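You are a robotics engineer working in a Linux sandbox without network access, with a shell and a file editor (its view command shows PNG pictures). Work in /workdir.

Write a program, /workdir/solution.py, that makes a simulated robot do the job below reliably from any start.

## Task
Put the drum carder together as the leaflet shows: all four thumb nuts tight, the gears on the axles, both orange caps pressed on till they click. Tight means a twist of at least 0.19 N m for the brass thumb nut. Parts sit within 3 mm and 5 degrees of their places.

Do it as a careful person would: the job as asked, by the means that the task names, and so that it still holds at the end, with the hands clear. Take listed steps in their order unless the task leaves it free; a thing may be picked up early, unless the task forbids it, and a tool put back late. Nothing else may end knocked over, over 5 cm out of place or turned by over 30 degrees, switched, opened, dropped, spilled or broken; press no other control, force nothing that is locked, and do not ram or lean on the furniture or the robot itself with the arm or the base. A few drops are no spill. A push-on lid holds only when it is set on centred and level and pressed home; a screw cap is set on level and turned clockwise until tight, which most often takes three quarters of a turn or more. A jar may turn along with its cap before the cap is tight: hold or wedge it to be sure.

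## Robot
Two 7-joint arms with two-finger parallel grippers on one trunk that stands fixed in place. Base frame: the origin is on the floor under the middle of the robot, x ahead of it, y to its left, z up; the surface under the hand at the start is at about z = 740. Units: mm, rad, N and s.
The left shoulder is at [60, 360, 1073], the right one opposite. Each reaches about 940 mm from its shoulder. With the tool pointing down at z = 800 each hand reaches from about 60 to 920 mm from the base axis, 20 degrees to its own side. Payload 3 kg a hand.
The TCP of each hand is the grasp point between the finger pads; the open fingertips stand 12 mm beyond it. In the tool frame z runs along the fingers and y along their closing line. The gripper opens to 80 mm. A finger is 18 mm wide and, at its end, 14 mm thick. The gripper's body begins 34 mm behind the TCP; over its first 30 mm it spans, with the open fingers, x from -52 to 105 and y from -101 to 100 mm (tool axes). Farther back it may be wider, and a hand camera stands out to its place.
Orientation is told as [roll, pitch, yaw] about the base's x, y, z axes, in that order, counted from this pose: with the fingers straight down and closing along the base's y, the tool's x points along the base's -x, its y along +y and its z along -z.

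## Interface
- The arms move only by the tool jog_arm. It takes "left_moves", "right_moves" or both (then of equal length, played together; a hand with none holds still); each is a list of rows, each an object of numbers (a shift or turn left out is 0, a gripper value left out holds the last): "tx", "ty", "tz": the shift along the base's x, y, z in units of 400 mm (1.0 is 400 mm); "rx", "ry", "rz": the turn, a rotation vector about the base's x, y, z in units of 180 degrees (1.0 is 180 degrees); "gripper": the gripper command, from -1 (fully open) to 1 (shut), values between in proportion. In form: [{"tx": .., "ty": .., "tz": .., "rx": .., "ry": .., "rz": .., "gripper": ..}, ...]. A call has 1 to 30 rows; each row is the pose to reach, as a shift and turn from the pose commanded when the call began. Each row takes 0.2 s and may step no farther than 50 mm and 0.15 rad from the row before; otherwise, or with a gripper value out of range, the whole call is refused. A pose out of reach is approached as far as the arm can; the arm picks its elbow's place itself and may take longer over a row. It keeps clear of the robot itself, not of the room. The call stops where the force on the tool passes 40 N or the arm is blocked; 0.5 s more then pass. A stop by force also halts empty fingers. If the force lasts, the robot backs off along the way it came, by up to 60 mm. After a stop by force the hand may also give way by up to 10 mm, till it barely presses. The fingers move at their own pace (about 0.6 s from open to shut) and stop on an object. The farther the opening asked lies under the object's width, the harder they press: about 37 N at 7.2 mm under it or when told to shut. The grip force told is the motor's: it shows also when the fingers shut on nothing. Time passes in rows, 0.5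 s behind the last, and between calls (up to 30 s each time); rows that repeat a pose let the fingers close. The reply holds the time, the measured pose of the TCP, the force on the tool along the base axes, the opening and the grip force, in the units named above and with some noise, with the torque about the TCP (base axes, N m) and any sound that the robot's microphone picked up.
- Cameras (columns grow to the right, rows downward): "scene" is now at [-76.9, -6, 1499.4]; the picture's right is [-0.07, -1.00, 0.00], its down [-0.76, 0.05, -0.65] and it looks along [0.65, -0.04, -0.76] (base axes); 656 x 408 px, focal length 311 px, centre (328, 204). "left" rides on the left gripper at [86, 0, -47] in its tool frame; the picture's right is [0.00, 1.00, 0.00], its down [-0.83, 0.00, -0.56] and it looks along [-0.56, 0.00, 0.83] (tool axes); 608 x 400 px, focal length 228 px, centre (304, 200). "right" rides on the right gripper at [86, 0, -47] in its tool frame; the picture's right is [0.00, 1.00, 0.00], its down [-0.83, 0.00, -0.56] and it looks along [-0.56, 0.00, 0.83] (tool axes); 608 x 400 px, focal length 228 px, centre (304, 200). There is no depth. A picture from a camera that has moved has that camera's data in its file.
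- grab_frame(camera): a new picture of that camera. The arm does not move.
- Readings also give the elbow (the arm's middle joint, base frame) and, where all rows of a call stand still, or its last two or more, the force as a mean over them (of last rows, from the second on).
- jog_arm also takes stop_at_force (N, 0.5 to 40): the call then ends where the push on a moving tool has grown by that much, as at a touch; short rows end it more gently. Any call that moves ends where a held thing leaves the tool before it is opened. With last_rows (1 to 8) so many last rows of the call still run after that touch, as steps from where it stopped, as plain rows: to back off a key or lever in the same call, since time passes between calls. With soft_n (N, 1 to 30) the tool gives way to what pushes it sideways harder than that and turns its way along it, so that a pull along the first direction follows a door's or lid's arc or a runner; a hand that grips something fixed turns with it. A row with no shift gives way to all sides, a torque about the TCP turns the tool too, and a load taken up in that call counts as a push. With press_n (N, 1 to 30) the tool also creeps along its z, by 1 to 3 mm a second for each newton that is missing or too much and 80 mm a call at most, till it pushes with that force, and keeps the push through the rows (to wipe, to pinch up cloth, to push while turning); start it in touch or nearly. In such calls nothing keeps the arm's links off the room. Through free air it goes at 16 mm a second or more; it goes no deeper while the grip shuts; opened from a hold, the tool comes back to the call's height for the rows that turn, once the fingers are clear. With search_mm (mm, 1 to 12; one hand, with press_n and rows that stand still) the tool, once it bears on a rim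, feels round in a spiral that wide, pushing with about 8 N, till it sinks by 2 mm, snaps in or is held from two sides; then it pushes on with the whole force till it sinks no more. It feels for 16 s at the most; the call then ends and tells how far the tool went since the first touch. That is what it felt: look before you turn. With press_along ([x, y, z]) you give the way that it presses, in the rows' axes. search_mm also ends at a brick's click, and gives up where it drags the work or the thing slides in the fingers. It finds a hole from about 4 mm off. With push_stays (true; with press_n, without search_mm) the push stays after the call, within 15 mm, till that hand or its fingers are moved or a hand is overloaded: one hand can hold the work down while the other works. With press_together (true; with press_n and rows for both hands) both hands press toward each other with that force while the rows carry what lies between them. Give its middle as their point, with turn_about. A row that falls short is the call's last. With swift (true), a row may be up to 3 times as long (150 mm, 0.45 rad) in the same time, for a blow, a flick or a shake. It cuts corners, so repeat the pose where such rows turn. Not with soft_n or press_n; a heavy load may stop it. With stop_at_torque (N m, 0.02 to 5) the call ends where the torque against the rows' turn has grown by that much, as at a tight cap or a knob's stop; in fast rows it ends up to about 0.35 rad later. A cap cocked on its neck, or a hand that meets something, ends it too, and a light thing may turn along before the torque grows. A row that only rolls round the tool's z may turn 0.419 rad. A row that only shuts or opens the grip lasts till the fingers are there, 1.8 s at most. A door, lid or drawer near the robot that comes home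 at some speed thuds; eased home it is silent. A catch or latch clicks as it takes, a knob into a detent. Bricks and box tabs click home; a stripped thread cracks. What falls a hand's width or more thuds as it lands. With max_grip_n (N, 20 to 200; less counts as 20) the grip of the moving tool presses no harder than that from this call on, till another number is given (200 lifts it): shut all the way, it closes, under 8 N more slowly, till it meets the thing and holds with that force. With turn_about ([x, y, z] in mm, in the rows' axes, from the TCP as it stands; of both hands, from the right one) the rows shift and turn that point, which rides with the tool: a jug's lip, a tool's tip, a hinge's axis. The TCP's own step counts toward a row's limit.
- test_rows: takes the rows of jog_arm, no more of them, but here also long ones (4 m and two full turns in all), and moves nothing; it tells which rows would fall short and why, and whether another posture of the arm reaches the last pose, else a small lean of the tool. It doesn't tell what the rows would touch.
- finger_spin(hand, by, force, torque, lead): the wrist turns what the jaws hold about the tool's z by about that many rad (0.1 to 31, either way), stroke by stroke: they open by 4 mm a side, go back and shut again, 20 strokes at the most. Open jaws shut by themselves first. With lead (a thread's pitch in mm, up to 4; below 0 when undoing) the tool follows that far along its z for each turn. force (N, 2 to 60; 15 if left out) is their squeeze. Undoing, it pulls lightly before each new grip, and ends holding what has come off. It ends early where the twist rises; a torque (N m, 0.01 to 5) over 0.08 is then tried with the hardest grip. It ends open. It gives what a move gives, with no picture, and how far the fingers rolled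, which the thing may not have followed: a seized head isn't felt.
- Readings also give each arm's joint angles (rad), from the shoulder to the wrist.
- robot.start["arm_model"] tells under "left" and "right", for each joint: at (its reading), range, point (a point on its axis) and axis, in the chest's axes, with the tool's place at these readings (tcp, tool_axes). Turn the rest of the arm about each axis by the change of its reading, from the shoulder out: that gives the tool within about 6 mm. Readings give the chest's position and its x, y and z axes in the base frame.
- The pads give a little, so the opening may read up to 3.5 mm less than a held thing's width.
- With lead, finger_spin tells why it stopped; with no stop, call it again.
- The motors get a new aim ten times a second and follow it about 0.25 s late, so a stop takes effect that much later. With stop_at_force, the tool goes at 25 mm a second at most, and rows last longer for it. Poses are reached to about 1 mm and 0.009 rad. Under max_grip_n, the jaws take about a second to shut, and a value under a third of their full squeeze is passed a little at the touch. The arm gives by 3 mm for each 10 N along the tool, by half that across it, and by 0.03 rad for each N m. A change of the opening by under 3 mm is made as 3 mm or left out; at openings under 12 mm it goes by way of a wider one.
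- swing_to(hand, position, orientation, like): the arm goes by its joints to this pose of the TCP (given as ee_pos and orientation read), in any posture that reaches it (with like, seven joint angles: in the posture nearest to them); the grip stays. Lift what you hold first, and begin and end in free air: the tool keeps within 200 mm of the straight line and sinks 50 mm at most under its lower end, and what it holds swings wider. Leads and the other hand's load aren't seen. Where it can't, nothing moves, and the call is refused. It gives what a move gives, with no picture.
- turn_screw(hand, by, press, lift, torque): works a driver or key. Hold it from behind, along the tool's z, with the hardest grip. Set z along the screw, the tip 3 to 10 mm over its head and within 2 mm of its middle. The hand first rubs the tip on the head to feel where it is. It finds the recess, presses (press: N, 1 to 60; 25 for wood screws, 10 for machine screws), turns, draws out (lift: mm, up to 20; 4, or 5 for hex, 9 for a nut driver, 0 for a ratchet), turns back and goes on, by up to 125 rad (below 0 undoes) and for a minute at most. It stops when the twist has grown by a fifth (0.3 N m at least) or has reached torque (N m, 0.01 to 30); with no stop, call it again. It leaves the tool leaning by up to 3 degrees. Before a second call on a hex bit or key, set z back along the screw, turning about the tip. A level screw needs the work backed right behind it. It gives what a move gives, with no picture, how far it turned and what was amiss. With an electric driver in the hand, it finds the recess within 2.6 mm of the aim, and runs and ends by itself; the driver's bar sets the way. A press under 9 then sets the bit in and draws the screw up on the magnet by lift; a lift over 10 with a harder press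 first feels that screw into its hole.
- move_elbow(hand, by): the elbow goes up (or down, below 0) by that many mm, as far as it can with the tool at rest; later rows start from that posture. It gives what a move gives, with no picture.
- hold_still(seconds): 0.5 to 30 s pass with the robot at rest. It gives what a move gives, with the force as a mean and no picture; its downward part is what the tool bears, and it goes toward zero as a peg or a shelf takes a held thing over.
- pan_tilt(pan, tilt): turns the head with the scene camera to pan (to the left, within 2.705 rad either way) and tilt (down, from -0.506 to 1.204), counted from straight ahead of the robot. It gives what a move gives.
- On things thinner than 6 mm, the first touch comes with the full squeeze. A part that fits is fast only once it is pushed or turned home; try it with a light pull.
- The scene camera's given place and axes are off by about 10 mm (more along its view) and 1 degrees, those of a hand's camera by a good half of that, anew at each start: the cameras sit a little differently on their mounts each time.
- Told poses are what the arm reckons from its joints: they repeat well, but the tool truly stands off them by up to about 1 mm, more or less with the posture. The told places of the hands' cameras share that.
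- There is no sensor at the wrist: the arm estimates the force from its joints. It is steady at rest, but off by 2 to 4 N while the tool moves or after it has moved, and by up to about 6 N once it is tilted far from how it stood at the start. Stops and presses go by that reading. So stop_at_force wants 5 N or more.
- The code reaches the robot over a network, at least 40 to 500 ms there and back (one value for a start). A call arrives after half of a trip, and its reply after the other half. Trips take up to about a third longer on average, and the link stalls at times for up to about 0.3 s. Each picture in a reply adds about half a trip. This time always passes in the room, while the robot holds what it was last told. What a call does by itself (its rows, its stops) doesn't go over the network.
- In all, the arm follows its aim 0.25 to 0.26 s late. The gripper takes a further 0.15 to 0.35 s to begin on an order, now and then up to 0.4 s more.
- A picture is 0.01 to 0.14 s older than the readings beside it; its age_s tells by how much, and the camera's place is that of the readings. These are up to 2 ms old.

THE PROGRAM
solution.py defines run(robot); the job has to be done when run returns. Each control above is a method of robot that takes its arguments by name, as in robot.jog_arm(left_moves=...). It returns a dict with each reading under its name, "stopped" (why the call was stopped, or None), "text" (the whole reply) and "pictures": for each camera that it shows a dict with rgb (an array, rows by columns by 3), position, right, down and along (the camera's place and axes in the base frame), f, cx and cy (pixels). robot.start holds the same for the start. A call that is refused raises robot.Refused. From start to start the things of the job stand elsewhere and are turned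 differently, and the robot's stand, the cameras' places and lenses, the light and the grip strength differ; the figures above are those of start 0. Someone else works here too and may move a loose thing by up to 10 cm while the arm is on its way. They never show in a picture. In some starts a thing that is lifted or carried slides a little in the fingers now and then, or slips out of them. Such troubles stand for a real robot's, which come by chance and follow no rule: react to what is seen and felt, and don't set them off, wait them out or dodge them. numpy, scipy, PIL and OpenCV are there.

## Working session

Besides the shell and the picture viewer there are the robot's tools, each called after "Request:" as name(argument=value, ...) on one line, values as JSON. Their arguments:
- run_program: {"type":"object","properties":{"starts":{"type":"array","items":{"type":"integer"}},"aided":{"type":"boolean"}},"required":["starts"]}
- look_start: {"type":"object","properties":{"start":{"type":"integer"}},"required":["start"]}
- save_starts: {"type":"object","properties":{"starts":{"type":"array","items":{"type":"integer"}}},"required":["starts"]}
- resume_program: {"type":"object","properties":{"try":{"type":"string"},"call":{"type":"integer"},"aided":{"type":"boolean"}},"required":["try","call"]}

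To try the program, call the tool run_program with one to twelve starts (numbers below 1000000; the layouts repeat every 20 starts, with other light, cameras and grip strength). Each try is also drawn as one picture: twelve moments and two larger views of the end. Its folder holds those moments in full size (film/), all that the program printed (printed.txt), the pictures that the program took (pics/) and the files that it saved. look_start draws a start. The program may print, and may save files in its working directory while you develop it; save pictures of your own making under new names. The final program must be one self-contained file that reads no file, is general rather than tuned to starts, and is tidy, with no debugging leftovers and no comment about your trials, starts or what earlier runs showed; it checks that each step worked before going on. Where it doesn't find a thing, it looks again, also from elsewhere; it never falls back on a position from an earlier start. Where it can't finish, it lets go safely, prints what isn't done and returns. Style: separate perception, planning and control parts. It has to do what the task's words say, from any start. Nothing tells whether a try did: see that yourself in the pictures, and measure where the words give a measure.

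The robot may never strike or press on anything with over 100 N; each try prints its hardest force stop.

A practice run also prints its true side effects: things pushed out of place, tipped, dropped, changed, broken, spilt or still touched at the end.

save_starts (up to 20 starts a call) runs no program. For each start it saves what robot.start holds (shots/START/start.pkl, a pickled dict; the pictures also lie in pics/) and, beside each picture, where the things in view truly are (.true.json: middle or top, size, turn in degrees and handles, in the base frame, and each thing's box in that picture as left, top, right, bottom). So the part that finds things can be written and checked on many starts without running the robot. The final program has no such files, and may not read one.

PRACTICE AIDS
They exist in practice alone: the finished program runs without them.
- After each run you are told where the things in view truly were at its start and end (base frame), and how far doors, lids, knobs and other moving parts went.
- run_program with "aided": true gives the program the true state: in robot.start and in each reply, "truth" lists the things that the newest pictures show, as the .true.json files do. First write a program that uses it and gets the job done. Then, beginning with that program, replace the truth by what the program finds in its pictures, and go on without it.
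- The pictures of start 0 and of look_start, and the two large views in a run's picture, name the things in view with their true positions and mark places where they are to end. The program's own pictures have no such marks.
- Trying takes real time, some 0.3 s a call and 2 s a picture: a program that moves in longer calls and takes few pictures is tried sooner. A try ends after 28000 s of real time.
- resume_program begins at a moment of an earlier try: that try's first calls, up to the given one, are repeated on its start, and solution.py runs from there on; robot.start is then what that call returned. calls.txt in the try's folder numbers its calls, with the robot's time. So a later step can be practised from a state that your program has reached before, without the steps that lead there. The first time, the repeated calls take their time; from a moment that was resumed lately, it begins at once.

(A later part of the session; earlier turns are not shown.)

```bash
cd /workdir; for s in 203 108 217 204; do echo == $s; grep -A1 -E "TRY|rows|raised" runs/031_start$s/log.txt | grep -v "^--\|swing_to\|move_elbow\|END" | sed -e 's/^ *[0-9.]* #[0-9]* *//' -e 's/, / /g' -e 's/  */ /g' | paste -sd' ' | sed 's/TRY/\n/g' | cut -c1-260; grep -E "stopped|SETB" runs/031_start$s/log.txt | cut -c1-150; done; grep swing_to runs/031_start204/log.txt | head -5
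```

```text
== 203

 left -51 15 0 swung True backstop off 0.6 pushed to 23.6 ang 0.1   hover [0.47 0.21 -0.06 2.45 -0.08 0.22 -2.96] push [0.44 0.31 -0.03 2.28 -0.06 0.29 -2.98] back [0.52 0.78 0.05 1.34 -0.05 1.01 -2.25] [423.11 0.26 -2.99] 
 left -51 25 0 swung True backstop off 0.5 pushed to 44.7 ang 0.3   hover [0.5 0.23 -0.16 2.51 -0.52 -0.03 -2.57] push [0.34 0.36 0.02 2.28 -0.43 0.07 -2.67] back [0.51 0.79 0.06 1.34 -0.05 1.02 -2.25] [397.11 -0.01 -2.86] 
 left -51 35 0 swung True backstop off 0.7 pushed to 44.9 ang 0.1   hover [-0.0 0.29 0.28 2.27 -2.13 0.05 -1.1] push [0.12 0.42 0.15 2.12 -1.73 0.01 -1.5] back [0.52 0.79 0.05 1.34 -0.04 1.02 -2.25] [484.24 -0.04 -0.91] 
 left -51 15 -25 swung True backstop off 0.4 pushed to 42.7 ang 1.3   hover [2.29 -0.58 -2.02 2.45 -0.26 0.21 -3.01] push [2.49 -0.67 -2.16 2.22 -0.28 0.27 -3.0] back [0.51 0.8 0.05 1.31 -0.03 1.04 -2.24] [432.9 0.45 -3.69] 
 left -51 25 -25 swung True backstop off 0.6 pushed to 45.4 ang 0.2   hover [2.37 -0.52 -2.04 2.55 0.13 -0.08 -3.31] push [2.58 -0.6 -2.24 2.31 -0.02 0.03 -3.18] back [0.52 0.79 0.05 1.34 -0.04 1.02 -2.25] [418.18 0.3 2.34] 
 left 18 25 0 swung True backstop off 0.8 pushed to 15.0 ang 0.1   hover [0.66 0.25 -0.2 2.44 -0.74 0.03 -2.24] push [0.54 0.33 -0.08 2.33 -0.63 0.07 -2.36] back [0.54 0.87 0.05 1.2 -0.04 1.08 -2.23] [412.04 0.05 -2.59] 
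 left 18 35 0 swung True backstop off 0.6 pushed to 45.0 ang 0.2   hover [0.43 0.29 -0.01 2.27 -1.94 0.06 -1.12] push [0.44 0.42 -0.04 2.11 -1.56 0.03 -1.5] back [0.55 0.86 0.04 1.21 -0.03 1.07 -2.24] [455.94 0.06 -1.37] 
 left 18 20 25 swung True backstop off 0.5 pushed to 0.7 ang 0.3   hover [0.64 0.26 -0.02 2.29 -1.01 0.6 -2.05] push [0.62 0.32 -0.02 2.21 -0.98 0.61 -2.1] back [0.53 0.86 0.06 1.21 -0.05 1.07 -2.23] [455.42 0.59 -2.28] 
 left 18 30 25 swung True backstop off 0.6 pushed to 44.8 ang 0.2   hover [0.6 0.25 0.0 2.33 -1.38 0.53 -1.75] push [1.14 0.47 -0.62 2.15 -0.98 0.32 -2.05] back [0.53 0.86 0.06 1.2 -0.05 1.07 -2.23] [437.29 0.49 -2.05] 
 right 18 25 0 swung True backstop off 0.5 pushed to 13.8 ang 0.2   hover [0.82 0.47 -0.02 1.98 -0.7 0.62 -1.47] push [1.61 0.77 -0.9 1.94 0.35 0.52 -2.2] back [0.44 0.68 0.01 1.54 -0.01 0.93 -3.0] [530.04 0.6 -1.63] 
 right 18 35 0 swung True backstop off 0.3 pushed to 44.6 ang 0.1   hover [0.84 0.47 -0.02 1.99 -0.99 0.66 -1.21] push [0.96 0.56 -0.26 1.89 -0.82 0.55 -1.4] back [0.44 0.68 0.01 1.53 -0.01 0.94 -3.0] [524.58 0.64 -1.4] 
 right 18 25 25 swung True backstop off 0.3 pushed to 45.3 ang 0.2   hover [0.88 0.46 -0.24 2.09 -1.24 0.06 -0.8] push [0.67 0.53 -0.11 1.99 -1.08 0.04 -1.07] back [0.46 0.68 -0.02 1.53 0.01 0.94 -3.01] [487.41 0.07 -1.2] 
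 right -51 35 0 swung True backstop off 0.3 pushed to 44.9 ang 0.2   hover [0.89 0.62 -0.01 1.73 -0.88 0.75 -1.29] push [0.8 0.7 -0.02 1.61 -0.85 0.72 -1.41] back [0.48 0.69 0.0 1.51 -0.0 0.94 -2.96] [585.41 0.74 -1.46] rows [0.46 0.22 -0.01 1.96 0.01 0.95 -2.
== 108

 left -51 15 0 swung True backstop off 0.5 pushed to -5.9 ang 0.2   hover [0.76 0.37 -0.0 2.17 -0.31 0.38 -2.42] push [0.74 0.41 0.01 2.11 -0.29 0.4 -2.45] back [0.32 0.4 -0.0 1.99 -0.0 0.75 -2.51] [496.84 0.41 -2.54] 
 left -51 25 0 swung True backstop off 0.5 pushed to 33.6 ang 0.3   hover [0.8 0.36 -0.08 2.22 -0.74 0.21 -2.02] push [0.73 0.48 -0.03 2.04 -0.6 0.26 -2.2] back [0.32 0.4 -0.01 1.99 0.01 0.75 -2.51] [475.72 0.22 -2.29] 
 left -51 35 0 swung True backstop off 0.6 pushed to 45.1 ang 0.1   hover [0.8 0.38 -0.11 2.17 -1.44 0.18 -1.36] push [0.69 0.51 -0.04 1.98 -1.22 0.19 -1.63] back [0.3 0.4 0.02 1.99 -0.01 0.75 -2.5] [472.81 0.17 -1.8] 
 left -51 15 -25 swung True backstop off 0.3 pushed to 42.3 ang 1.2   hover [0.63 0.37 0.17 2.2 0.94 0.24 -3.51] push [0.21 0.56 0.52 2.05 0.25 0.18 -3.03] back [0.28 0.41 0.02 1.97 0.0 0.77 -2.49] [478.38 0.28 -3.28] 
 left -51 25 -25 swung True backstop off 0.7 pushed to 45.0 ang 0.2   hover [0.22 0.47 0.67 2.25 0.98 -0.14 -3.62] push [0.36 0.55 0.43 2.08 0.64 -0.01 -3.32] back [0.29 0.4 0.03 1.99 -0.01 0.75 -2.51] [471.66 0.08 -3.53] 
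 left 18 25 0 swung True backstop off 0.5 pushed to 20.7 ang 0.1   hover [0.91 0.44 -0.07 2.09 -0.69 0.3 -1.98] push [0.83 0.52 -0.02 1.95 -0.62 0.34 -2.09] back [0.35 0.44 -0.0 1.93 -0.0 0.77 -2.48] [510.44 0.31 -2.19] 
 left 18 35 0 swung True backstop off 0.5 pushed to 45.1 ang 0.1   hover [0.95 0.44 -0.14 2.08 -1.21 0.25 -1.48] push [0.84 0.57 -0.07 1.88 -1.06 0.26 -1.69] back [0.35 0.44 -0.0 1.93 -0.0 0.77 -2.48] [502.61 0.26 -1.8] 
 left 18 20 25 swung True backstop off 0.5 pushed to 45.2 ang 0.3   hover [0.95 0.52 0.02 1.86 -0.76 0.88 -2.03] push [1.0 0.68 -0.11 1.62 -0.63 0.89 -2.2] back [0.35 0.44 0.0 1.93 0.01 0.77 -2.48] [568.04 0.88 -2.19] 
 left 18 30 25 swung True backstop off 0.6 pushed to 44.5 ang 0.2   hover [0.97 0.49 0.0 1.94 -1.0 0.78 -1.83] push [0.9 0.63 0.0 1.72 -0.96 0.79 -1.96] back [0.34 0.44 0.01 1.93 -0.01 0.78 -2.47] [544.92 0.77 -2.03] 
 right 18 25 0 swung True backstop off 0.7 pushed to -20.1 ang 0.3   hover [0.48 0.1 0.01 2.55 -1.05 0.36 -1.36] push [0.48 0.1 0.01 2.54 -1.04 0.36 -1.37] back [0.71 0.95 0.0 1.05 0.0 1.14 -2.74] [367.31 0.32 -1.67] 
 right 18 35 0 swung True backstop off 0.5 pushed to 37.6 ang 0.4   hover [0.54 0.1 -0.0 2.53 -1.41 0.45 -0.99] push [1.49 0.38 -1.08 2.46 -1.02 0.12 -1.31] back [0.71 0.95 0.01 1.06 -0.01 1.14 -2.74] [365.93 0.4 -1.31] 
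 right 18 25 25 swung True backstop off 0.7 pushed to 45.5 ang 0.2   hover [-0.36 0.22 0.72 2.44 -2.29 0.1 -0.15] push [-0.46 0.37 0.71 2.31 -2.11 0.09 -0.5] back [0.71 0.95 0.0 1.06 -0.0 1.14 -2.74] [449.61 -0.03 0.61] 
 right -51 35 0 swung True backstop off 0.5 pushed to 6.2 ang 0.2   hover [0.66 0.22 -0.02 2.37 -1.26 0.51 -1.06] push [1.6 0.45 -1.01 2.39 -0.7 0.2 -1.46] back [0.46 1.08 0.56 0.93 -0.52 1.25 -2.53] [417.16 0.47 -1.35] rows [0.46 0.22 -0.01 1.96 0.0 0.95 -2.5
== 217

 left -51 15 0 swung True backstop off 0.4 pushed to 0.3 ang 0.3   hover [0.57 0.47 0.03 2.01 -0.21 0.42 -2.68] push [0.55 0.53 0.04 1.91 -0.2 0.46 -2.7] back [0.32 0.72 0.02 1.46 -0.02 0.96 -2.48] [541.29 0.46 -2.76] 
 left -51 25 0 swung True backstop off 0.4 pushed to 37.2 ang 0.2   hover [0.64 0.46 -0.07 2.09 -0.45 0.18 -2.45] push [0.55 0.6 0.01 1.86 -0.4 0.28 -2.54] back [0.31 0.72 0.04 1.46 -0.02 0.97 -2.47] [516.29 0.22 -2.6] 
 left -51 35 0 swung True backstop off 0.5 pushed to 44.9 ang 0.1   hover [0.75 0.49 -0.27 2.06 -1.14 0.01 -1.77] push [0.53 0.62 -0.03 1.85 -0.92 0.12 -2.06] back [0.31 0.72 0.04 1.46 -0.03 0.96 -2.48] [507.52 0.07 -2.16] 
 left -51 15 -25 swung True backstop off 0.5 pushed to 42.7 ang 1.2   hover [0.46 0.47 0.14 2.02 0.81 0.38 -3.54] push [0.03 0.71 0.56 1.82 0.08 0.35 -3.05] back [0.3 0.73 0.04 1.44 -0.02 0.99 -2.46] [531.56 0.43 -3.37] 
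 left -51 25 -25 swung True backstop off 0.7 pushed to 44.3 ang 0.2   hover [0.2 0.51 0.48 2.1 0.86 0.06 -3.64] push [0.22 0.65 0.41 1.88 0.49 0.15 -3.34] back [0.32 0.72 0.02 1.46 -0.01 0.96 -2.48] [514.18 0.21 -3.53] 
 left 18 25 0 swung True backstop off 0.4 pushed to 1.2 ang 0.3   hover [0.75 0.51 -0.07 2.0 -0.48 0.26 -2.32] push [0.7 0.57 -0.04 1.9 -0.45 0.3 -2.37] back [0.34 0.77 0.04 1.36 -0.03 1.01 -2.45] [540.88 0.29 -2.46] 
 left 18 35 0 swung True backstop off 0.3 pushed to 44.5 ang 0.4   hover [0.81 0.52 -0.19 1.99 -1.05 0.12 -1.76] push [0.65 0.67 -0.03 1.76 -0.88 0.21 -2.0] back [0.33 0.77 0.05 1.37 -0.04 1.01 -2.44] [529.92 0.16 -2.09] 
 left 18 20 25 swung True backstop off 0.5 pushed to 45.2 ang 0.1   hover [0.78 0.58 0.01 1.78 -0.79 0.81 -2.17] push [0.99 0.78 -0.3 1.5 -0.46 0.8 -2.44] back [0.33 0.77 0.05 1.37 -0.04 1.0 -2.44] [589.09 0.82 -2.34] 
 left 18 30 25 swung True backstop off 0.7 pushed to 45.4 ang 0.2   hover [0.8 0.55 -0.02 1.86 -1.04 0.68 -1.97] push [0.74 0.72 0.0 1.59 -0.96 0.72 -2.12] back [0.34 0.77 0.03 1.37 -0.02 1.0 -2.45] [565.45 0.68 -2.17] 
 right 18 25 0 swung True backstop off 45.1 pushed to -25.2 ang 0.1   hover [0.56 0.34 -0.04 2.21 -0.83 0.42 -1.58] push [0.56 0.34 -0.04 2.21 -0.83 0.42 -1.58] back [0.29 1.44 1.46 0.49 -1.4 1.63 -2.67] [473.34 0.41 -1.81] 
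 right 18 35 0 swung True backstop off 43.1 pushed to 5.8 ang 0.2   hover [0.56 0.34 -0.04 2.2 -1.22 0.46 -1.21] push [1.45 0.63 -0.94 2.25 -0.13 0.14 -2.0] back [0.58 1.17 0.02 0.56 -0.02 1.41 -2.87] [467.36 0.43 -1.49] 
 right 18 25 25 swung True backstop off 43.5 pushed to 38.0 ang 2.2   hover [0.88 0.41 -0.5 2.36 -0.69 -0.26 -1.53] push [0.56 0.48 -0.26 2.18 -0.79 -0.22 -1.51] back [0.56 1.2 0.04 0.5 -0.02 1.47 -2.82] [465.57 -0.09 -1.14] 
 right -51 35 0 swung True backstop off 56.7 pushed to 45.5 ang 0.1   hover [0.68 0.46 -0.06 2.02 -1.06 0.53 -1.29] push [0.58 0.56 -0.06 1.87 -1.0 0.5 -1.44] back [0.59 1.12 0.06 0.63 -0.05 1.4 -2.83] [518.65 0.51 -1.53] rows [0.46 0.23 -0.01 1.96 0.0 0.96 -2
== 204

 left -51 15 0 swung True backstop off 0.5 pushed to 21.8 ang 0.3   hover [0.55 0.17 -0.02 2.51 -0.26 0.22 -2.68] push [0.51 0.26 0.01 2.36 -0.22 0.27 -2.73] back [0.5 0.57 0.04 1.72 -0.03 0.86 -2.28] [402.83 0.24 -2.79] 
 left -51 25 0 swung True backstop off 0.6 pushed to 44.8 ang 0.1   hover [0.56 0.19 -0.15 2.5 -1.02 0.02 -2.01] push [0.4 0.32 0.04 2.32 -0.77 0.09 -2.27] back [0.48 0.57 0.05 1.72 -0.04 0.86 -2.27] [380.89 0.02 -2.53] 
 left -51 35 0 swung True backstop off 0.7 pushed to 45.1 ang 0.1   hover [0.28 0.22 0.14 2.36 -2.06 0.1 -1.0] push [0.38 0.36 0.01 2.18 -1.78 0.05 -1.29] back [0.5 0.57 0.04 1.72 -0.03 0.85 -2.28] [443.13 0.06 -1.08] 
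 left -51 15 -25 swung True backstop off 0.6 pushed to 43.2 ang 1.2   hover [2.33 -0.58 -2.0 2.52 -0.59 0.13 -2.63] push [2.49 -0.69 -2.11 2.3 -0.61 0.22 -2.63] back [0.46 0.57 0.07 1.71 -0.03 0.87 -2.26] [405.36 0.35 -3.62] 
 left -51 25 -25 swung True backstop off 0.6 pushed to 45.2 ang 0.1   hover [2.5 -0.49 -1.94 2.6 0.55 -0.19 -3.53] push [2.72 -0.52 -2.23 2.4 0.18 -0.08 -3.22] back [0.48 0.57 0.05 1.72 -0.04 0.86 -2.27] [398.97 0.22 2.33] 
 left 18 25 0 swung True backstop off 0.6 pushed to 17.8 ang 0.2   hover [0.74 0.22 -0.16 2.44 -0.98 0.1 -1.91] push [0.65 0.3 -0.07 2.33 -0.83 0.12 -2.07] back [0.51 0.62 0.05 1.64 -0.04 0.89 -2.26] [404.58 0.1 -2.32] 
 left 18 35 0 swung True backstop off 0.6 pushed to 44.6 ang 0.2   hover [0.52 0.24 0.05 2.35 -1.81 0.16 -1.12] push [-0.25 0.54 0.84 2.18 -1.75 0.44 -1.44] back [0.5 0.62 0.06 1.62 -0.05 0.9 -2.24] [424.83 0.12 -1.5] 
 left 18 20 25 swung True backstop off 0.4 pushed to 45.0 ang 0.1   hover [0.78 0.25 -0.01 2.3 -0.95 0.67 -1.98] push [1.56 0.57 -0.86 2.14 -0.25 0.48 -2.51] back [0.51 0.62 0.06 1.62 -0.04 0.9 -2.25] [453.3 0.66 -2.19] 
 left 18 30 25 swung True backstop off 0.3 pushed to 44.9 ang 0.2   hover [1.17 0.25 -0.42 2.36 -1.19 0.52 -1.74] push [1.28 0.44 -0.61 2.18 -0.95 0.42 -1.97] back [0.5 0.62 0.06 1.63 -0.04 0.89 -2.25] [433.53 0.58 -1.98] 
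 right 18 25 0 swung True backstop off 0.5 pushed to 13.3 ang 0.1   hover [0.81 0.3 -0.02 2.23 -0.79 0.55 -1.36] push [1.96 0.9 -1.18 2.17 0.82 0.54 -2.52] back [0.5 0.62 0.06 1.64 -0.04 0.89 -2.88] [461.49 0.52 -1.56] 
 right 18 35 0 swung True backstop off 0.9 pushed to 45.0 ang 0.1   hover [0.84 0.31 -0.01 2.23 -1.09 0.62 -1.08] push [1.43 0.5 -0.76 2.18 -0.62 0.35 -1.47] back [0.49 0.61 0.06 1.64 -0.05 0.89 -2.88] [457.94 0.58 -1.31] 
 right 18 25 25 swung True backstop off 0.1 pushed to 44.7 ang 0.2   hover [0.85 0.32 -0.22 2.25 -1.68 0.07 -0.41] push [-0.13 0.5 0.7 2.16 -1.73 0.31 -0.69] back [0.52 0.61 0.04 1.64 -0.03 0.88 -2.89] [444.28 0.08 -0.76] 
 right -51 35 0 swung True backstop off 0.6 pushed to 44.9 ang 0.1   hover [0.9 0.45 -0.01 2.0 -0.98 0.69 -1.16] push [1.2 0.56 -0.46 1.94 -0.67 0.51 -1.44] back [0.55 0.63 0.04 1.61 -0.03 0.9 -2.86] [518.55 0.66 -1.36] rows [0.46 0.23 -0.01 1.96 0.0 0.96 -2.5
    2.0 #1        swing_to None right [359.1, -395.4, 1120.2] [-0.11, -0.84, -0.01, 2.67, -0.0, 1.31, -0.12] [-0.12, -0.83, 0.0, 2.67, 0.0, 1.31, -0.12]
    6.3 #2        swing_to None left [499.3, 91.5, 999.9] [0.49, -0.1, 0.06, 2.47, -0.12, 0.52, -2.8] [0.56, -0.1, 0.0, 2.47, -0.12, 0.52, -2.8]
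   11.8 #4        swing_to None right [663.4, -28.5, 999.6] [0.46, 0.5, 0.05, 1.56, -0.03, 1.09, -2.31] [0.5, 0.49, 0.0, 1.56, 0.0, 1.09, -2.32]
   21.7 #9        swing_to None right [359.8, -395.2, 1119.8] [-0.11, -0.83, -0.0, 2.66, 0.0, 1.31, -0.11] [-0.12, -0.83, 0.0, 2.67, 0.0, 1.31, -0.12]
   24.0 #11       swing_to None left [499.1, 90.6, 999.5] [0.45, -0.12, 0.09, 2.57, -0.31, 0.28, -2.64] [0.53, -0.12, 0.0, 2.57, -0.33, 0.28, -2.62]
```

```bash
cd /workdir; wc -l dev/src/*.py dev/hooks.py; cat dev/src/i_skills.py
```

```text
   297 dev/src/a_geometry.py
   219 dev/src/b_models.py
   205 dev/src/c_edges.py
    62 dev/src/d_calibration.py
   185 dev/src/e_finding.py
   257 dev/src/e_scene.py
   111 dev/src/f_reach.py
   423 dev/src/g_planner.py
   161 dev/src/h_control.py
   328 dev/src/i_skills.py
   170 dev/src/j_job.py
   112 dev/hooks.py
  2530 total


# =====================================================================================
# Control: the skills that the job is made of
# =====================================================================================

# Where the left hand looks from at first: x, y, yaw and pitch. The right hand does the mirror image.
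SURVEY = [(380, 380, -10, 20), (520, 300, -60, 15), (600, 160, -130, 10), (500, 60, -175, 0),
          (470, -60, -90, 10), (380, 60, -15, 0), (480, 120, 50, 20), (470, 220, -20, 35)]
HIGH = 990.0                    # a height at which the hands are clear of everything on the table
STAND_OFF = 45.0
TOUCH_N, HARDEST_PUSH_N, FULL_SQUEEZE_N = 6.0, 35.0, 200

Stroke = collections.namedtuple("Stroke", "degrees pace squeeze torque")
RUN_DOWN, PULL_TIGHT = Stroke(2 * SPIN_SWING, 0.3, 20, 0.2), Stroke(40, 0.03, FULL_SQUEEZE_N, 0.35)
THREAD_PITCH = 1.0


class Skills:
    def __init__(self, link, scene):
        self.link, self.scene = link, scene
        self.arms = {side: Arm(link, side) for side in MIRROR}

    # ---- getting about

    def fly(self, arm, end):
        """Goes to a high pose by the joints, which keeps the elbow up, or in a straight line if that is refused."""
        if arm.aim[2, 3] < HIGH - 20:
            arm.move(arm.reach.drawn_in(raised(arm.aim, HIGH - arm.aim[2, 3])), rest=0)
        try:
            arm.swing(end)
        except Setback:
            arm.move(*[arm.reach.drawn_in(T) for T in arm.reach.sweep(arm.aim, end)])
            if arm.askew:
                arm.swing(arm.aim)

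    def travel(self, arm, end, width=None):
        """Goes to a pose in free air. A load is kept as low as the things on the way allow."""
        distance, degrees = gap(arm.aim, end)
        above = arm.reach.drawn_in(raised(end, max(0, HIGH - end[2, 3])))
        if arm.askew:
            arm.raise_elbow()
        if not arm.load and (distance > 250 or degrees > 65 or arm.askew):
            self.fly(arm, above)
        around, span = Obstacles(self.scene), max(arm.width, width or 0)
        legs = route(arm.reach, arm.aim, end, around, span, arm.burden, self.arms[other(arm.side)].tool)
        if legs is None:
            raise Setback(f"the {arm.side} hand has no safe way")
        up, across, down = legs
        if gap(arm.aim, up[0])[0] > 1:
            arm.go(*up)
        if not arm.move(*across, width=width) and not arm.is_at(across[-1]):
            arm.aim = arm.tool
            self.fly(arm, above)
            arm.go(*across[-1:])
        if not arm.is_at(across[-1]):
            raise Setback(f"the {arm.side} hand was stopped on its way")
        if gap(arm.aim, end)[0] > 1:
            tight = around.room_for_hand(paced(arm.aim, down, 15), span, arm.burden) < 6
            arm.go(*down, **(dict(step=5, stop_at_force=12) if tight else dict(step=30)))

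    def park(self, arm):
        if not arm.is_at(PARKED[arm.side]) or arm.askew:
            self.fly(arm, PARKED[arm.side])

    def take_over(self, side):
        """The arm of that side, with the other one out of its way."""
        self.park(self.arms[other(side)])
        return self.arms[side]

    def withdraw(self, arm):
        arm.move(backed(arm.aim, 12), step=6, rest=0)
        arm.move(arm.reach.drawn_in(backed(arm.aim, STAND_OFF - 12)), step=20)

    # ---- looking

    def survey(self, side, offset=(0, 0, 0)):
        arm, sign, views = self.take_over(side), MIRROR[side], []
        arm.grip(80)
        for x, y, yaw, pitch in SURVEY:
            self.fly(arm, arm.reach.drawn_in(moved(downward((x, sign * y, HIGH), sign * yaw, pitch), offset)))
            views.append(arm.look())
        return views

    def look_from(self, arm, poses, width=None):
        views = []
        for T in poses:
            self.travel(arm, T, width)
            views.append(arm.look())
        return views

    def look_about(self, arm, T, width=None, heights=(55, 90, 130)):
        """Pictures from two sides of a pose, the nearer side first."""
        poses = outlooks(arm.reach, T, Obstacles(self.scene), width or arm.width, arm.burden, heights)[:2]
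        return self.look_from(arm, sorted(poses, key=lambda P: gap(P, arm.aim)[0]), width)

    def look_over(self, point):
        """Pictures of the table about a point, taken by the nearer hand."""
        arm = self.take_over(min(MIRROR, key=lambda side: np.linalg.norm(self.arms[side].reach.shoulder - point)))
        return self.look_from(arm, viewpoints(arm.reach, point, Obstacles(self.scene)), 80)

    def find_carder(self, views):
        """Measures the carder from the pictures. Returns whether it stands about where it stood."""
        before = self.scene.carder
        if not self.scene.follow_carder(views):
            raise Setback("the carder is not made out")
        distance, degrees = gap(before, self.scene.carder)
        return distance < 6 and degrees < 3

    # ---- taking a part

    def close_in(self, arm, *poses):
        """Moves in under a light touch. One that comes at the very end is only backed off from."""
        if arm.move(*poses, step=5, stop_at_force=10):
            if not arm.is_at(poses[-1], 4):
                raise Setback("the hand met something")
            arm.move(backed(arm.aim, 1.5))
        elif not arm.is_at(poses[-1], 2.5):
            arm.go(poses[-1], step=5, stop_at_force=10)

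    def take(self, arm, pick, hold):
        part = pick.part
        grasp = inverse(part.pose) @ pick.pose @ hold.tool
        views = self.look_about(arm, part.pose @ grasp, pick.opening)
        for last_look in (False, True):
            before = part.pose
            if last_look:
                views += self.look_from(arm, [backed(part.pose @ grasp, STAND_OFF)], pick.opening)
            if views and not (self.scene.follow(part, views) and part.kind.alike(before, part.pose, 6, 8)):
                raise Setback(f"the {part.kind.name} is not where it was")
        tool = part.pose @ grasp
        try:
            self.close_in(arm, backed(tool, STAND_OFF - 12), tool)
            arm.grip(0)
            self.check_grip(arm, part, hold, inverse(grasp))
        except Setback:
            arm.grip(pick.opening)
            self.withdraw(arm)
            raise

    def check_grip(self, arm, part, hold, planned):
        """Makes the part the arm's load if the opening and the camera agree that it is in the fingers."""
        if not -7 < arm.width - hold.width < 2.5:
            raise Setback(f"the fingers missed the {part.kind.name}")
        in_hand = twisted(planned, twist_between(planned, inverse(arm.tool) @ part.pose) * [1, 0, 1, 0, 1, 0])
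        arm.load, part.pose = Load(part, in_hand, hold.width, arm.look()), None

    def lift(self, arm):
        arm.go(raised(arm.aim, 20), step=7, rest=0)
        arm.go(arm.reach.drawn_in(raised(arm.aim, 40)), step=20)

    def check_load(self, arm, views):
        """Follows a part that slides in the fingers. Returns whether it lies about as it lay."""
        load, before = arm.load, arm.load.pose
        slide = slide_in_hand(load.part.kind, load.pose, load.picture, views)
        if slide is not None:
            load.pose, load.picture = slide @ load.pose, views[-1]
        distance, degrees = gap(before, load.pose)
        return distance < 4 and degrees < 5

    # ---- putting a part on

    def size_up(self, arm, put):
        """Brings the load before its goal and measures both. Returns whether the plan still stands."""
        goal, load = put.goal, arm.load

        def hover():
            return goal.pose(goal.entry + 12) @ inverse(load.pose)

        lowest = apply(goal.pose(goal.entry + 12), load.part.kind.shape.points)[:, 2].min()
        clear = raised(hover(), max(0.0, self.scene.carder[2, 3] + STUD_TOP + 12 - lowest) if goal.seat else 20)
        views = self.look_about(arm, clear, heights=(15, 45, 80))
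        for last_look in (False, True):
            if last_look:
                views += self.look_from(arm, [hover()])
            if views:
                steady = self.check_load(arm, views[-1:] if last_look else views)
                for view in views:
                    view.carried = [(load.part.kind.shape, view.tool @ load.pose)]
                if goal.seat:
                    steady &= self.find_carder(views)
                    goal.frame = self.scene.carder
                if not steady:
                    return False
        if goal.way == FRONT:
            goal.frame = goal.frame @ shift(x=self.scene.axle_shift(goal.seat, views))
        return True

    def still_out(self, arm, goal):
        """How far the load has yet to go."""
        return ((arm.tool @ arm.load.pose)[:3, 3] - goal.pose()[:3, 3]) @ goal.outward

    def line_up(self, arm, goal):
        """Creeps up to where the load meets the carder, making up for the arm's errors on the way."""
        arm.go(goal.pose(goal.entry + 8) @ inverse(arm.load.pose), step=4)
        for before, out in ((8, 5), (5, 2)):
            error = goal.pose(goal.entry + before)[:3, 3] - (arm.tool @ arm.load.pose)[:3, 3]
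            arm.move(moved(arm.aim, 0.6 * error - (before - out) * goal.outward), step=2, rest=0)

    def slide_in(self, arm, put):
        """Slides the load in under a light touch, and feels for the way where it catches. Returns whether it is in."""
        goal, light, start = put.goal, put.goal.way == FRONT, arm.tool
        for _ in range(4):
            to_go = self.still_out(arm, goal) - (put.short or -3)
            arm.move(moved(arm.aim, -to_go * goal.outward), step=3, stop_at_force=TOUCH_N)
            if self.still_out(arm, goal) > put.short + 3.5:
                arm.feel_in(-goal.outward, 5 if light else 10)
            if self.still_out(arm, goal) < put.short + 3.5:
                return True
            if gap(start, arm.tool)[1] > 2.5:
                break
        return False

    def snap_on(self, arm, goal):
        """Pushes a cap on in small steps till it clicks."""
        clicks, unloaded = self.link.clicks, arm.force

        def push():
            return (arm.force - unloaded) @ goal.outward

        arm.move(moved(arm.aim, -(self.still_out(arm, goal) + 2) * goal.outward), step=2, stop_at_force=TOUCH_N)
        if self.still_out(arm, goal) > CAP.entry - 4:
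            arm.feel_in(-goal.outward, 5)
        while self.link.clicks == clicks and abs(push()) < HARDEST_PUSH_N and self.still_out(arm, goal) > -14:
            if arm.move(moved(arm.aim, -2 * goal.outward)):
                break
        arm.move(moved(arm.aim, 0.25 * abs(push()) * goal.outward))
        if self.link.clicks == clicks:
            raise Setback("the cap did not click")

    def let_go(self, arm):
        load, arm.load = arm.load, None
        load.part.pose = arm.tool @ load.pose
        arm.grip(load.width + 2 * LET_GO_GAP)
        self.withdraw(arm)

    @contextlib.contextmanager
    def backstop(self, arm, x):
        """Stands a hand's fingers behind the rear rail for as long as the other one pushes."""
        if x is None:
            yield
            return
        measured = self.scene.carder
        try:
            above = [arm.reach.drawn_in(raised(backstop_pose(measured, x, 25), 65)), raised(backstop_pose(measured, x, 7), 50)]
            if not self.find_carder(self.look_from(arm, above, BACKSTOP_OPENING)):
                raise Setback("the carder was moved")
            arm.go(backstop_pose(self.scene.carder, x, 7), step=5, stop_at_force=10)
            arm.go(backstop_pose(self.scene.carder, x), step=2)
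            yield
        finally:
            arm.move(moved(arm.aim, 7 * measured[:3, 1]), step=4, rest=0)
            arm.move(arm.reach.drawn_in(raised(arm.aim, 70)), step=20)
            self.park(arm)

    def draw_off(self, arm, seat):
        """Draws the load off its studs or its axle."""
        kind = arm.load.part.kind
        goal = Goal(self.scene.carder, shift(*seat), kind.entry, kind.way)
        arm.move(moved(arm.aim, (kind.entry + 12 - self.still_out(arm, goal)) * goal.outward), step=5)

    def put_on(self, arm, put, half_on):
        """Puts the load on its goal and lets go. One that sticks is left for a new hold if it is well on, else drawn off."""
        goal, kind = put.goal, arm.load.part.kind
        with self.backstop(self.arms[other(arm.side)], put.backstop):
            try:
                if not half_on:
                    self.line_up(arm, goal)
                if kind is CAP and goal.seat:
                    self.snap_on(arm, goal)
                elif not self.slide_in(arm, put) and (half_on or self.still_out(arm, goal) > goal.entry - 15):
                    raise Setback(f"the {kind.name} does not go on")
            except Setback:
                if arm.load and goal.seat:
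                    self.draw_off(arm, goal.seat)
                elif arm.load:
                    self.lift(arm)
                raise
            self.let_go(arm)

    def inspect(self, arm, part, goal):
        """Looks where a part has come to rest after it was let go."""
        released, part.last_seen = part.pose, part.pose[:3, 3]
        views = [arm.look()] + self.look_about(arm, arm.aim, heights=(15, 45, 80))
        if goal.seat is None:
            part.pose = goal.pose()
            self.scene.follow(part, views)
            return
        self.find_carder(views)
        released = self.scene.carder @ inverse(goal.frame) @ released
        goal.frame = self.scene.carder
        found, rating = self.scene.trace(part, [goal.pose(), released], views)
        if rating < CERTAIN:
            found, rating = self.scene.trace(part, [found] + [goal.pose(out) for out in np.arange(6, goal.entry, 6)], views)
        part.pose = found if rating > SURE else None

    # ---- tightening a nut

    def tighten(self, arm, part, seat, tool):
        """Screws a nut down its stud. tool is where the hand stands when the nut is down."""
        local = inverse(self.scene.carder) @ tool
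        views = self.look_about(arm, tool, SPIN_OPENING) + self.look_from(arm, [raised(tool, STAND_OFF)], SPIN_OPENING)
        if not self.find_carder(views):
            raise Setback("the carder was moved")
        tool, out = self.scene.carder @ local, self.scene.half_on(part)[1]
        try:
            self.close_in(arm, raised(tool, STAND_OFF - 10), raised(tool, max(0.0, out - 1)))
            self.turn_till_tight(arm, tool, max(0.0, out - 1))
        finally:
            arm.move(arm.aim, width=SPIN_OPENING, max_grip_n=FULL_SQUEEZE_N)
            self.withdraw(arm)

    def turn_till_tight(self, arm, tool, height):
        """Runs a nut down with quick, light strokes. It is tight when two slow, firm ones are stopped, too."""
        stops = 0
        for count in range(1, 50):
            stroke = PULL_TIGHT if stops or count % 24 == 0 else RUN_DOWN
            lower = max(0.0, height - THREAD_PITCH * stroke.degrees / 360)
            arm.regrip(raised(tool, height) @ turn(EZ, -stroke.degrees / 2), SPIN_OPENING - 5, stroke.squeeze)
            if not 21 < arm.width < 27.5:
                raise Setback("the fingers missed the nut")
            if arm.twist(raised(tool, lower) @ turn(EZ, stroke.degrees / 2), stroke.pace, stroke.torque):
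                stops += 1
            else:
                stops, height = 0, lower
            if stops == 3:
                return
        raise Setback("the nut does not come tight")
```

```bash
cd /workdir; cat dev/src/j_job.py; cat dev/src/h_control.py
```

```text
# =====================================================================================
# The job, in the leaflet's order
# =====================================================================================

SEATED_MM = 2.5


class Job:
    def __init__(self, robot):
        self.scene = Scene()
        self.skills = Skills(Link(robot), self.scene)
        self.planner = Planner(self.scene, {side: arm.reach for side, arm in self.skills.arms.items()})
        self.searches = 0

    def get_bearings(self):
        """Calibrates both cameras and finds the kit, looking from new places till that has worked."""
        views, calibrated = {side: [] for side in MIRROR}, set()
        for offset in ((0, 0, 0), (60, 0, 30), (-20, 50, 60)):
            for side in ("right", "left"):
                views[side] += self.skills.survey(side, offset)
                if side not in calibrated and calibrate(self.skills.arms[side].camera, views[side]):
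                    calibrated.add(side)
            both = views["left"] + views["right"]
            if len(calibrated) == 2 and (self.scene.board is not None or self.scene.find_board(both)):
                self.scene.take_stock(both)
                if self.scene.carder is not None:
                    return
        raise Setback("the kit is not made out")

    def find_again(self, part):
        """Looks for a lost part about the place where it was last, then all over the table."""
        if part.last_seen is not None:
            views = self.skills.look_over(part.last_seen)
            if views and self.scene.search([part], views, part.last_seen[:2] + np.array([[-200], [200]]), thorough=True):
                return
        self.searches += 1
        offset = (40 * (self.searches % 3 - 1), 30 * (-1) ** self.searches, 0)
        views = self.skills.survey("right", offset) + self.skills.survey("left", offset)
        self.scene.follow_carder(views)
        if not self.scene.search([part], views, thorough=True):
            raise Setback(f"a {part.kind.name} is not found")

    def deliver(self, arm, put, half_on=False):
        """Gets the load on to a seat or, failing that, down on the board. Returns the goal that it came to."""
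        part = arm.load.part
        for attempt in range(7):
            try:
                if put and (half_on or self.skills.size_up(arm, put)):
                    self.skills.put_on(arm, put, half_on)
                    return put.goal
            except Setback:
                if arm.load is None:
                    raise
                self.planner.failures.append((arm.side, put.goal.pose() @ arm.load.hold.tool))
            seats = self.planner.seat_goals(part.kind) if put and put.goal.seat and attempt < 3 else []
            half_on, put = False, (self.planner.placing(arm.side, part, arm.load.hold, seats)
                                   or self.planner.placing(arm.side, part, arm.load.hold, self.planner.spare_goals(part)))
        raise Setback(f"the {part.kind.name} can't be put down")

    def carry_out(self, plan, lifted=True):
        arm, part = self.skills.take_over(plan.side), plan.pick.part
        half_on = self.scene.half_on(part)
        try:
            self.skills.take(arm, plan.pick, plan.hold)
        except Setback:
            if part.pose is not None and part.kind.alike(part.pose, plan.pick.pose):
                self.planner.failures.append((plan.side, plan.pick.pose @ plan.hold.tool))
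            raise
        if lifted:
            if half_on:
                self.skills.draw_off(arm, half_on[0])
            self.skills.lift(arm)
        goal = self.deliver(arm, plan.put, half_on=not lifted)
        self.skills.inspect(arm, part, goal)
        if not part.kind.thread:
            self.note_if_seated(part)

    def make_room_for(self, nut):
        """Moves a nut away from the carder while a hand still gets at it."""
        plan, _ = self.planner.relay(nut)
        if plan:
            self.carry_out(plan)

    def note_if_seated(self, part):
        seat, out = self.scene.half_on(part) or (None, np.inf)
        if out < SEATED_MM:
            self.scene.mount(part, seat)

    def screw_down(self, part, seat):
        found = self.planner.spinning(seat)
        if found is None:
            raise Setback("no hand can turn the nut")
        side, tool = found
        arm = self.skills.take_over(side)
        try:
            self.skills.tighten(arm, part, seat, tool)
        except Setback:
            self.planner.failures.append(found)
            raise
        part.pose = self.scene.carder @ shift(*seat)
        self.skills.inspect(arm, part, Goal(self.scene.carder, shift(*seat), NUT.entry, seat=seat))
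        self.note_if_seated(part)

    def advance(self, kind):
        """Does the next thing that the parts of a kind need."""
        for part in self.scene.loose(kind):
            if part.pose is None:
                return self.find_again(part)
        for part in self.scene.loose(kind):
            seat, out = self.scene.half_on(part) or (None, None)
            if seat and kind.thread and out < kind.thread + 3.5:
                return self.screw_down(part, seat)
            if seat and out < SEATED_MM and kind is not CAP:
                return self.scene.mount(part, seat)
            plan = seat and self.planner.homing(part, seat, out)
            if plan:
                return self.carry_out(plan, lifted=False)
        plan = self.planner.next_move(self.scene.loose(kind))
        if plan:
            return self.carry_out(plan)
        for part in self.scene.loose(kind):
            part.pose, part.last_seen = None, part.pose[:3, 3]
        raise Setback(f"no way is found to take the {kind.name}")

    def persist(self, step, wanting, tries):
        """Repeats a step while something is wanting. Returns the last setback, if there was one."""
        trouble = None
        for _ in range(tries):
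            try:
                if wanting():
                    step()
            except Setback as setback:
                trouble = setback
                if any(arm.load for arm in self.skills.arms.values()):
                    raise
        return trouble

    def assemble(self):
        self.get_bearings()
        for nut in self.scene.loose(NUT):
            self.persist(lambda: self.make_room_for(nut),
                         lambda: nut.pose is not None and hemmed_in(nut.pose, Obstacles(self.scene, foreseen=True)), 2)
        for kind in STEPS:
            trouble = self.persist(lambda: self.advance(kind), lambda: self.scene.loose(kind), 8 + 4 * len(kind.seats))
            if self.scene.loose(kind):
                raise trouble or Setback(f"the {kind.name} does not stay in its seat")

    def clear_hands(self):
        """Sets down what a hand still holds, right where it is, and parks both."""
        for arm in self.skills.arms.values():
            with contextlib.suppress(Setback):
                if arm.load:
                    arm.move(raised(arm.aim, TABLE_Z - arm.aim[2, 3]), step=5, stop_at_force=TOUCH_N)
                    self.skills.let_go(arm)
            with contextlib.suppress(Setback):
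                self.skills.park(arm)


def run(robot):
    job = Job(robot)
    try:
        job.assemble()
    except Setback as setback:
        print(f"Stopped: {setback}.")
    finally:
        job.clear_hands()
    missing = [part.kind.name for part in job.scene.parts if not part.seat]
    print("Not on the carder: " + ", ".join(missing) + "." if missing else "The drum carder is put together.")


# =====================================================================================
# Control: one arm with its gripper and camera
# =====================================================================================

class Setback(Exception):
    """A step did not work out. The job goes on from what a new look shows."""


class Link:
    """The robot, its latest readings and the number of clicks that it has heard."""

    def __init__(self, robot):
        self.robot, self.state, self.clicks = robot, robot.start, 0

    def act(self, control, **arguments):
        """Calls a control. Returns why it stopped early, or None."""
        try:
            self.state = getattr(self.robot, control)(**arguments)
        except self.robot.Refused as refusal:
            raise Setback(f"{control} was refused: {refusal}") from None
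        self.clicks += bool(re.search(r"heard:.*(snap|click)", self.state["text"]))
        return self.state["stopped"]


def as_row(origin, T, width):
    twist = twist_between(origin, T) / np.r_[400, 400, 400, np.pi, np.pi, np.pi]
    row = dict(zip(("tx", "ty", "tz", "rx", "ry", "rz"), map(float, twist)))
    if width is not None:
        row["gripper"] = float(np.clip(1 - width / 40, -1, 1))
    return row


@dataclass(eq=False)
class Load:
    """A part in the fingers, with its pose in the tool frame and a picture of it at that pose."""
    part: Part
    pose: np.ndarray
    width: float
    picture: View

    @property
    def hold(self):
        return Hold(inverse(self.pose), self.width)


class Arm:
    ROWS_PER_CALL = 22

    def __init__(self, link, side):
        self.link, self.side, self.camera, self.load = link, side, Camera(), None
        chest = pose(link.state["chest position"], nearest_rotation(np.array(link.state["chest axes"]).T))
        self.reach = Reach(link.state["arm_model"][side], chest)
        self.aim = self.tool

    def reading(self, name):
        return self.link.state[f"{self.side}_{name}"]

    @property
    def tool(self):
        return pose(self.reading("ee_pos"), Rotation.from_euler("xyz", self.reading("orientation")).as_matrix() @ TOOL_DOWN)

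    @property
    def width(self):
        return self.reading("width")

    @property
    def force(self):
        return np.array(self.reading("force"), float)

    @property
    def burden(self):
        """The held part's shape and its pose in the tool frame, or None."""
        return self.load and (self.load.part.kind.shape, self.load.pose)

    @property
    def askew(self):
        """Whether the arm has wound itself out of the posture that the plans reckon with."""
        angles = self.reading("joint angles")
        return max(abs(angles[2]), abs(angles[6] - self.reach.posture(self.tool)[2])) > 0.6

    def is_at(self, T, mm=6.0):
        distance, degrees = gap(T, self.tool)
        return distance < mm and degrees < 3

    def play(self, rows, **options):
        """Plays rows, each a pose and an opening or None, in one call. Returns why it stopped early, or None."""
        moves = [as_row(self.aim, T, width) for T, width in rows]
        stopped = self.link.act("jog_arm", **{f"{self.side}_moves": moves}, **options)
        astray = "press_n" in options or "out of reach" in self.link.state["text"] or gap(rows[-1][0], self.tool)[0] > 12
        self.aim = self.tool if stopped or astray else rows[-1][0]
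        self.notice_loss()
        return stopped

    def move(self, *poses, step=45.0, rest=1, width=None, **options):
        """Goes through the poses as far as it can. Returns why it was stopped, or None."""
        while poses:
            rows = paced(self.aim, poses, step)
            rows, poses = rows[:self.ROWS_PER_CALL], rows[self.ROWS_PER_CALL:]
            stopped = self.play([(T, width) for T in rows + rows[-1:] * (0 if poses else rest)], **options)
            if stopped or not self.is_at(rows[-1], 15):
                return stopped
        return None

    def notice_loss(self):
        if self.load and self.width < self.load.width / 2:
            part, self.load = self.load.part, None
            part.last_seen = self.tool[:3, 3]
            raise Setback(f"the {part.kind.name} slipped out of the fingers")

    def go(self, *poses, **options):
        """A move that has to arrive."""
        stopped = self.move(*poses, **options)
        if not stopped and options.get("rest", 1) and not self.is_at(poses[-1], 2.5):
            self.aim = self.tool
            stopped = self.move(poses[-1], **options)
        if stopped or not self.is_at(poses[-1]):
            self.aim = self.tool
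            raise Setback(stopped or f"the {self.side} hand fell short")

    def swing(self, T):
        """Goes to a pose in free air by the joints, ending in a posture with the elbow up."""
        orientation = Rotation.from_matrix(T[:3, :3] @ TOOL_DOWN).as_euler("xyz")
        self.link.act("swing_to", hand=self.side, position=T[:3, 3].tolist(), orientation=orientation.tolist(),
                      like=self.reach.joints(T).tolist())
        self.aim = T if self.is_at(T) else self.tool

    def raise_elbow(self):
        self.link.act("move_elbow", hand=self.side, by=300)

    def grip(self, width):
        self.move(self.aim, width=width)

    def feel_in(self, direction, force):
        """Presses along a direction and feels round in a spiral till the held part sinks in."""
        self.move(self.aim, rest=2, press_n=force, search_mm=3, press_along=direction.tolist())

    def wriggle(self, direction, force):
        """Creeps along a level direction in a widening spiral, holding the load's weight, till the push has grown."""
        aside, shares = np.cross(EZ, direction), np.linspace(0, 1, 29)[1:]
        spiral = 2.2 * np.sqrt(shares) * np.exp(5.5j * np.pi * np.sqrt(shares))
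        self.play([(moved(self.aim, z.real * aside + z.imag * EZ + 1.5 * share * direction), None)
                   for z, share in zip(spiral, shares)], stop_at_force=force)

    def regrip(self, T, opening, squeeze):
        """Opens the fingers, rolls to a pose about their axis and shuts them again with so many newtons."""
        rolls_only = angle(self.aim[:3, 2], T[:3, 2]) < 0.01 and gap(self.aim, T)[0] < 0.7
        way = [self.aim] + paced(self.aim, [T], 2, 0.4 if rolls_only else 0.14) + [T]
        if self.play([(P, opening) for P in way] + [(T, 0)], max_grip_n=squeeze):
            raise Setback("the fingers met something")

    def twist(self, T, pace, torque):
        """Rolls on to a pose by so many radians a row. Returns whether that torque stopped it."""
        return bool(self.play([(P, None) for P in paced(self.aim, [T], 2, pace)], stop_at_torque=torque))

    def look(self):
        view = View(self.link.robot.grab_frame(camera=self.side)["pictures"][self.side], self.camera, self.width)
        if self.load:
            view.carried = [(self.load.part.kind.shape, view.tool @ self.load.pose)]
        return view
```

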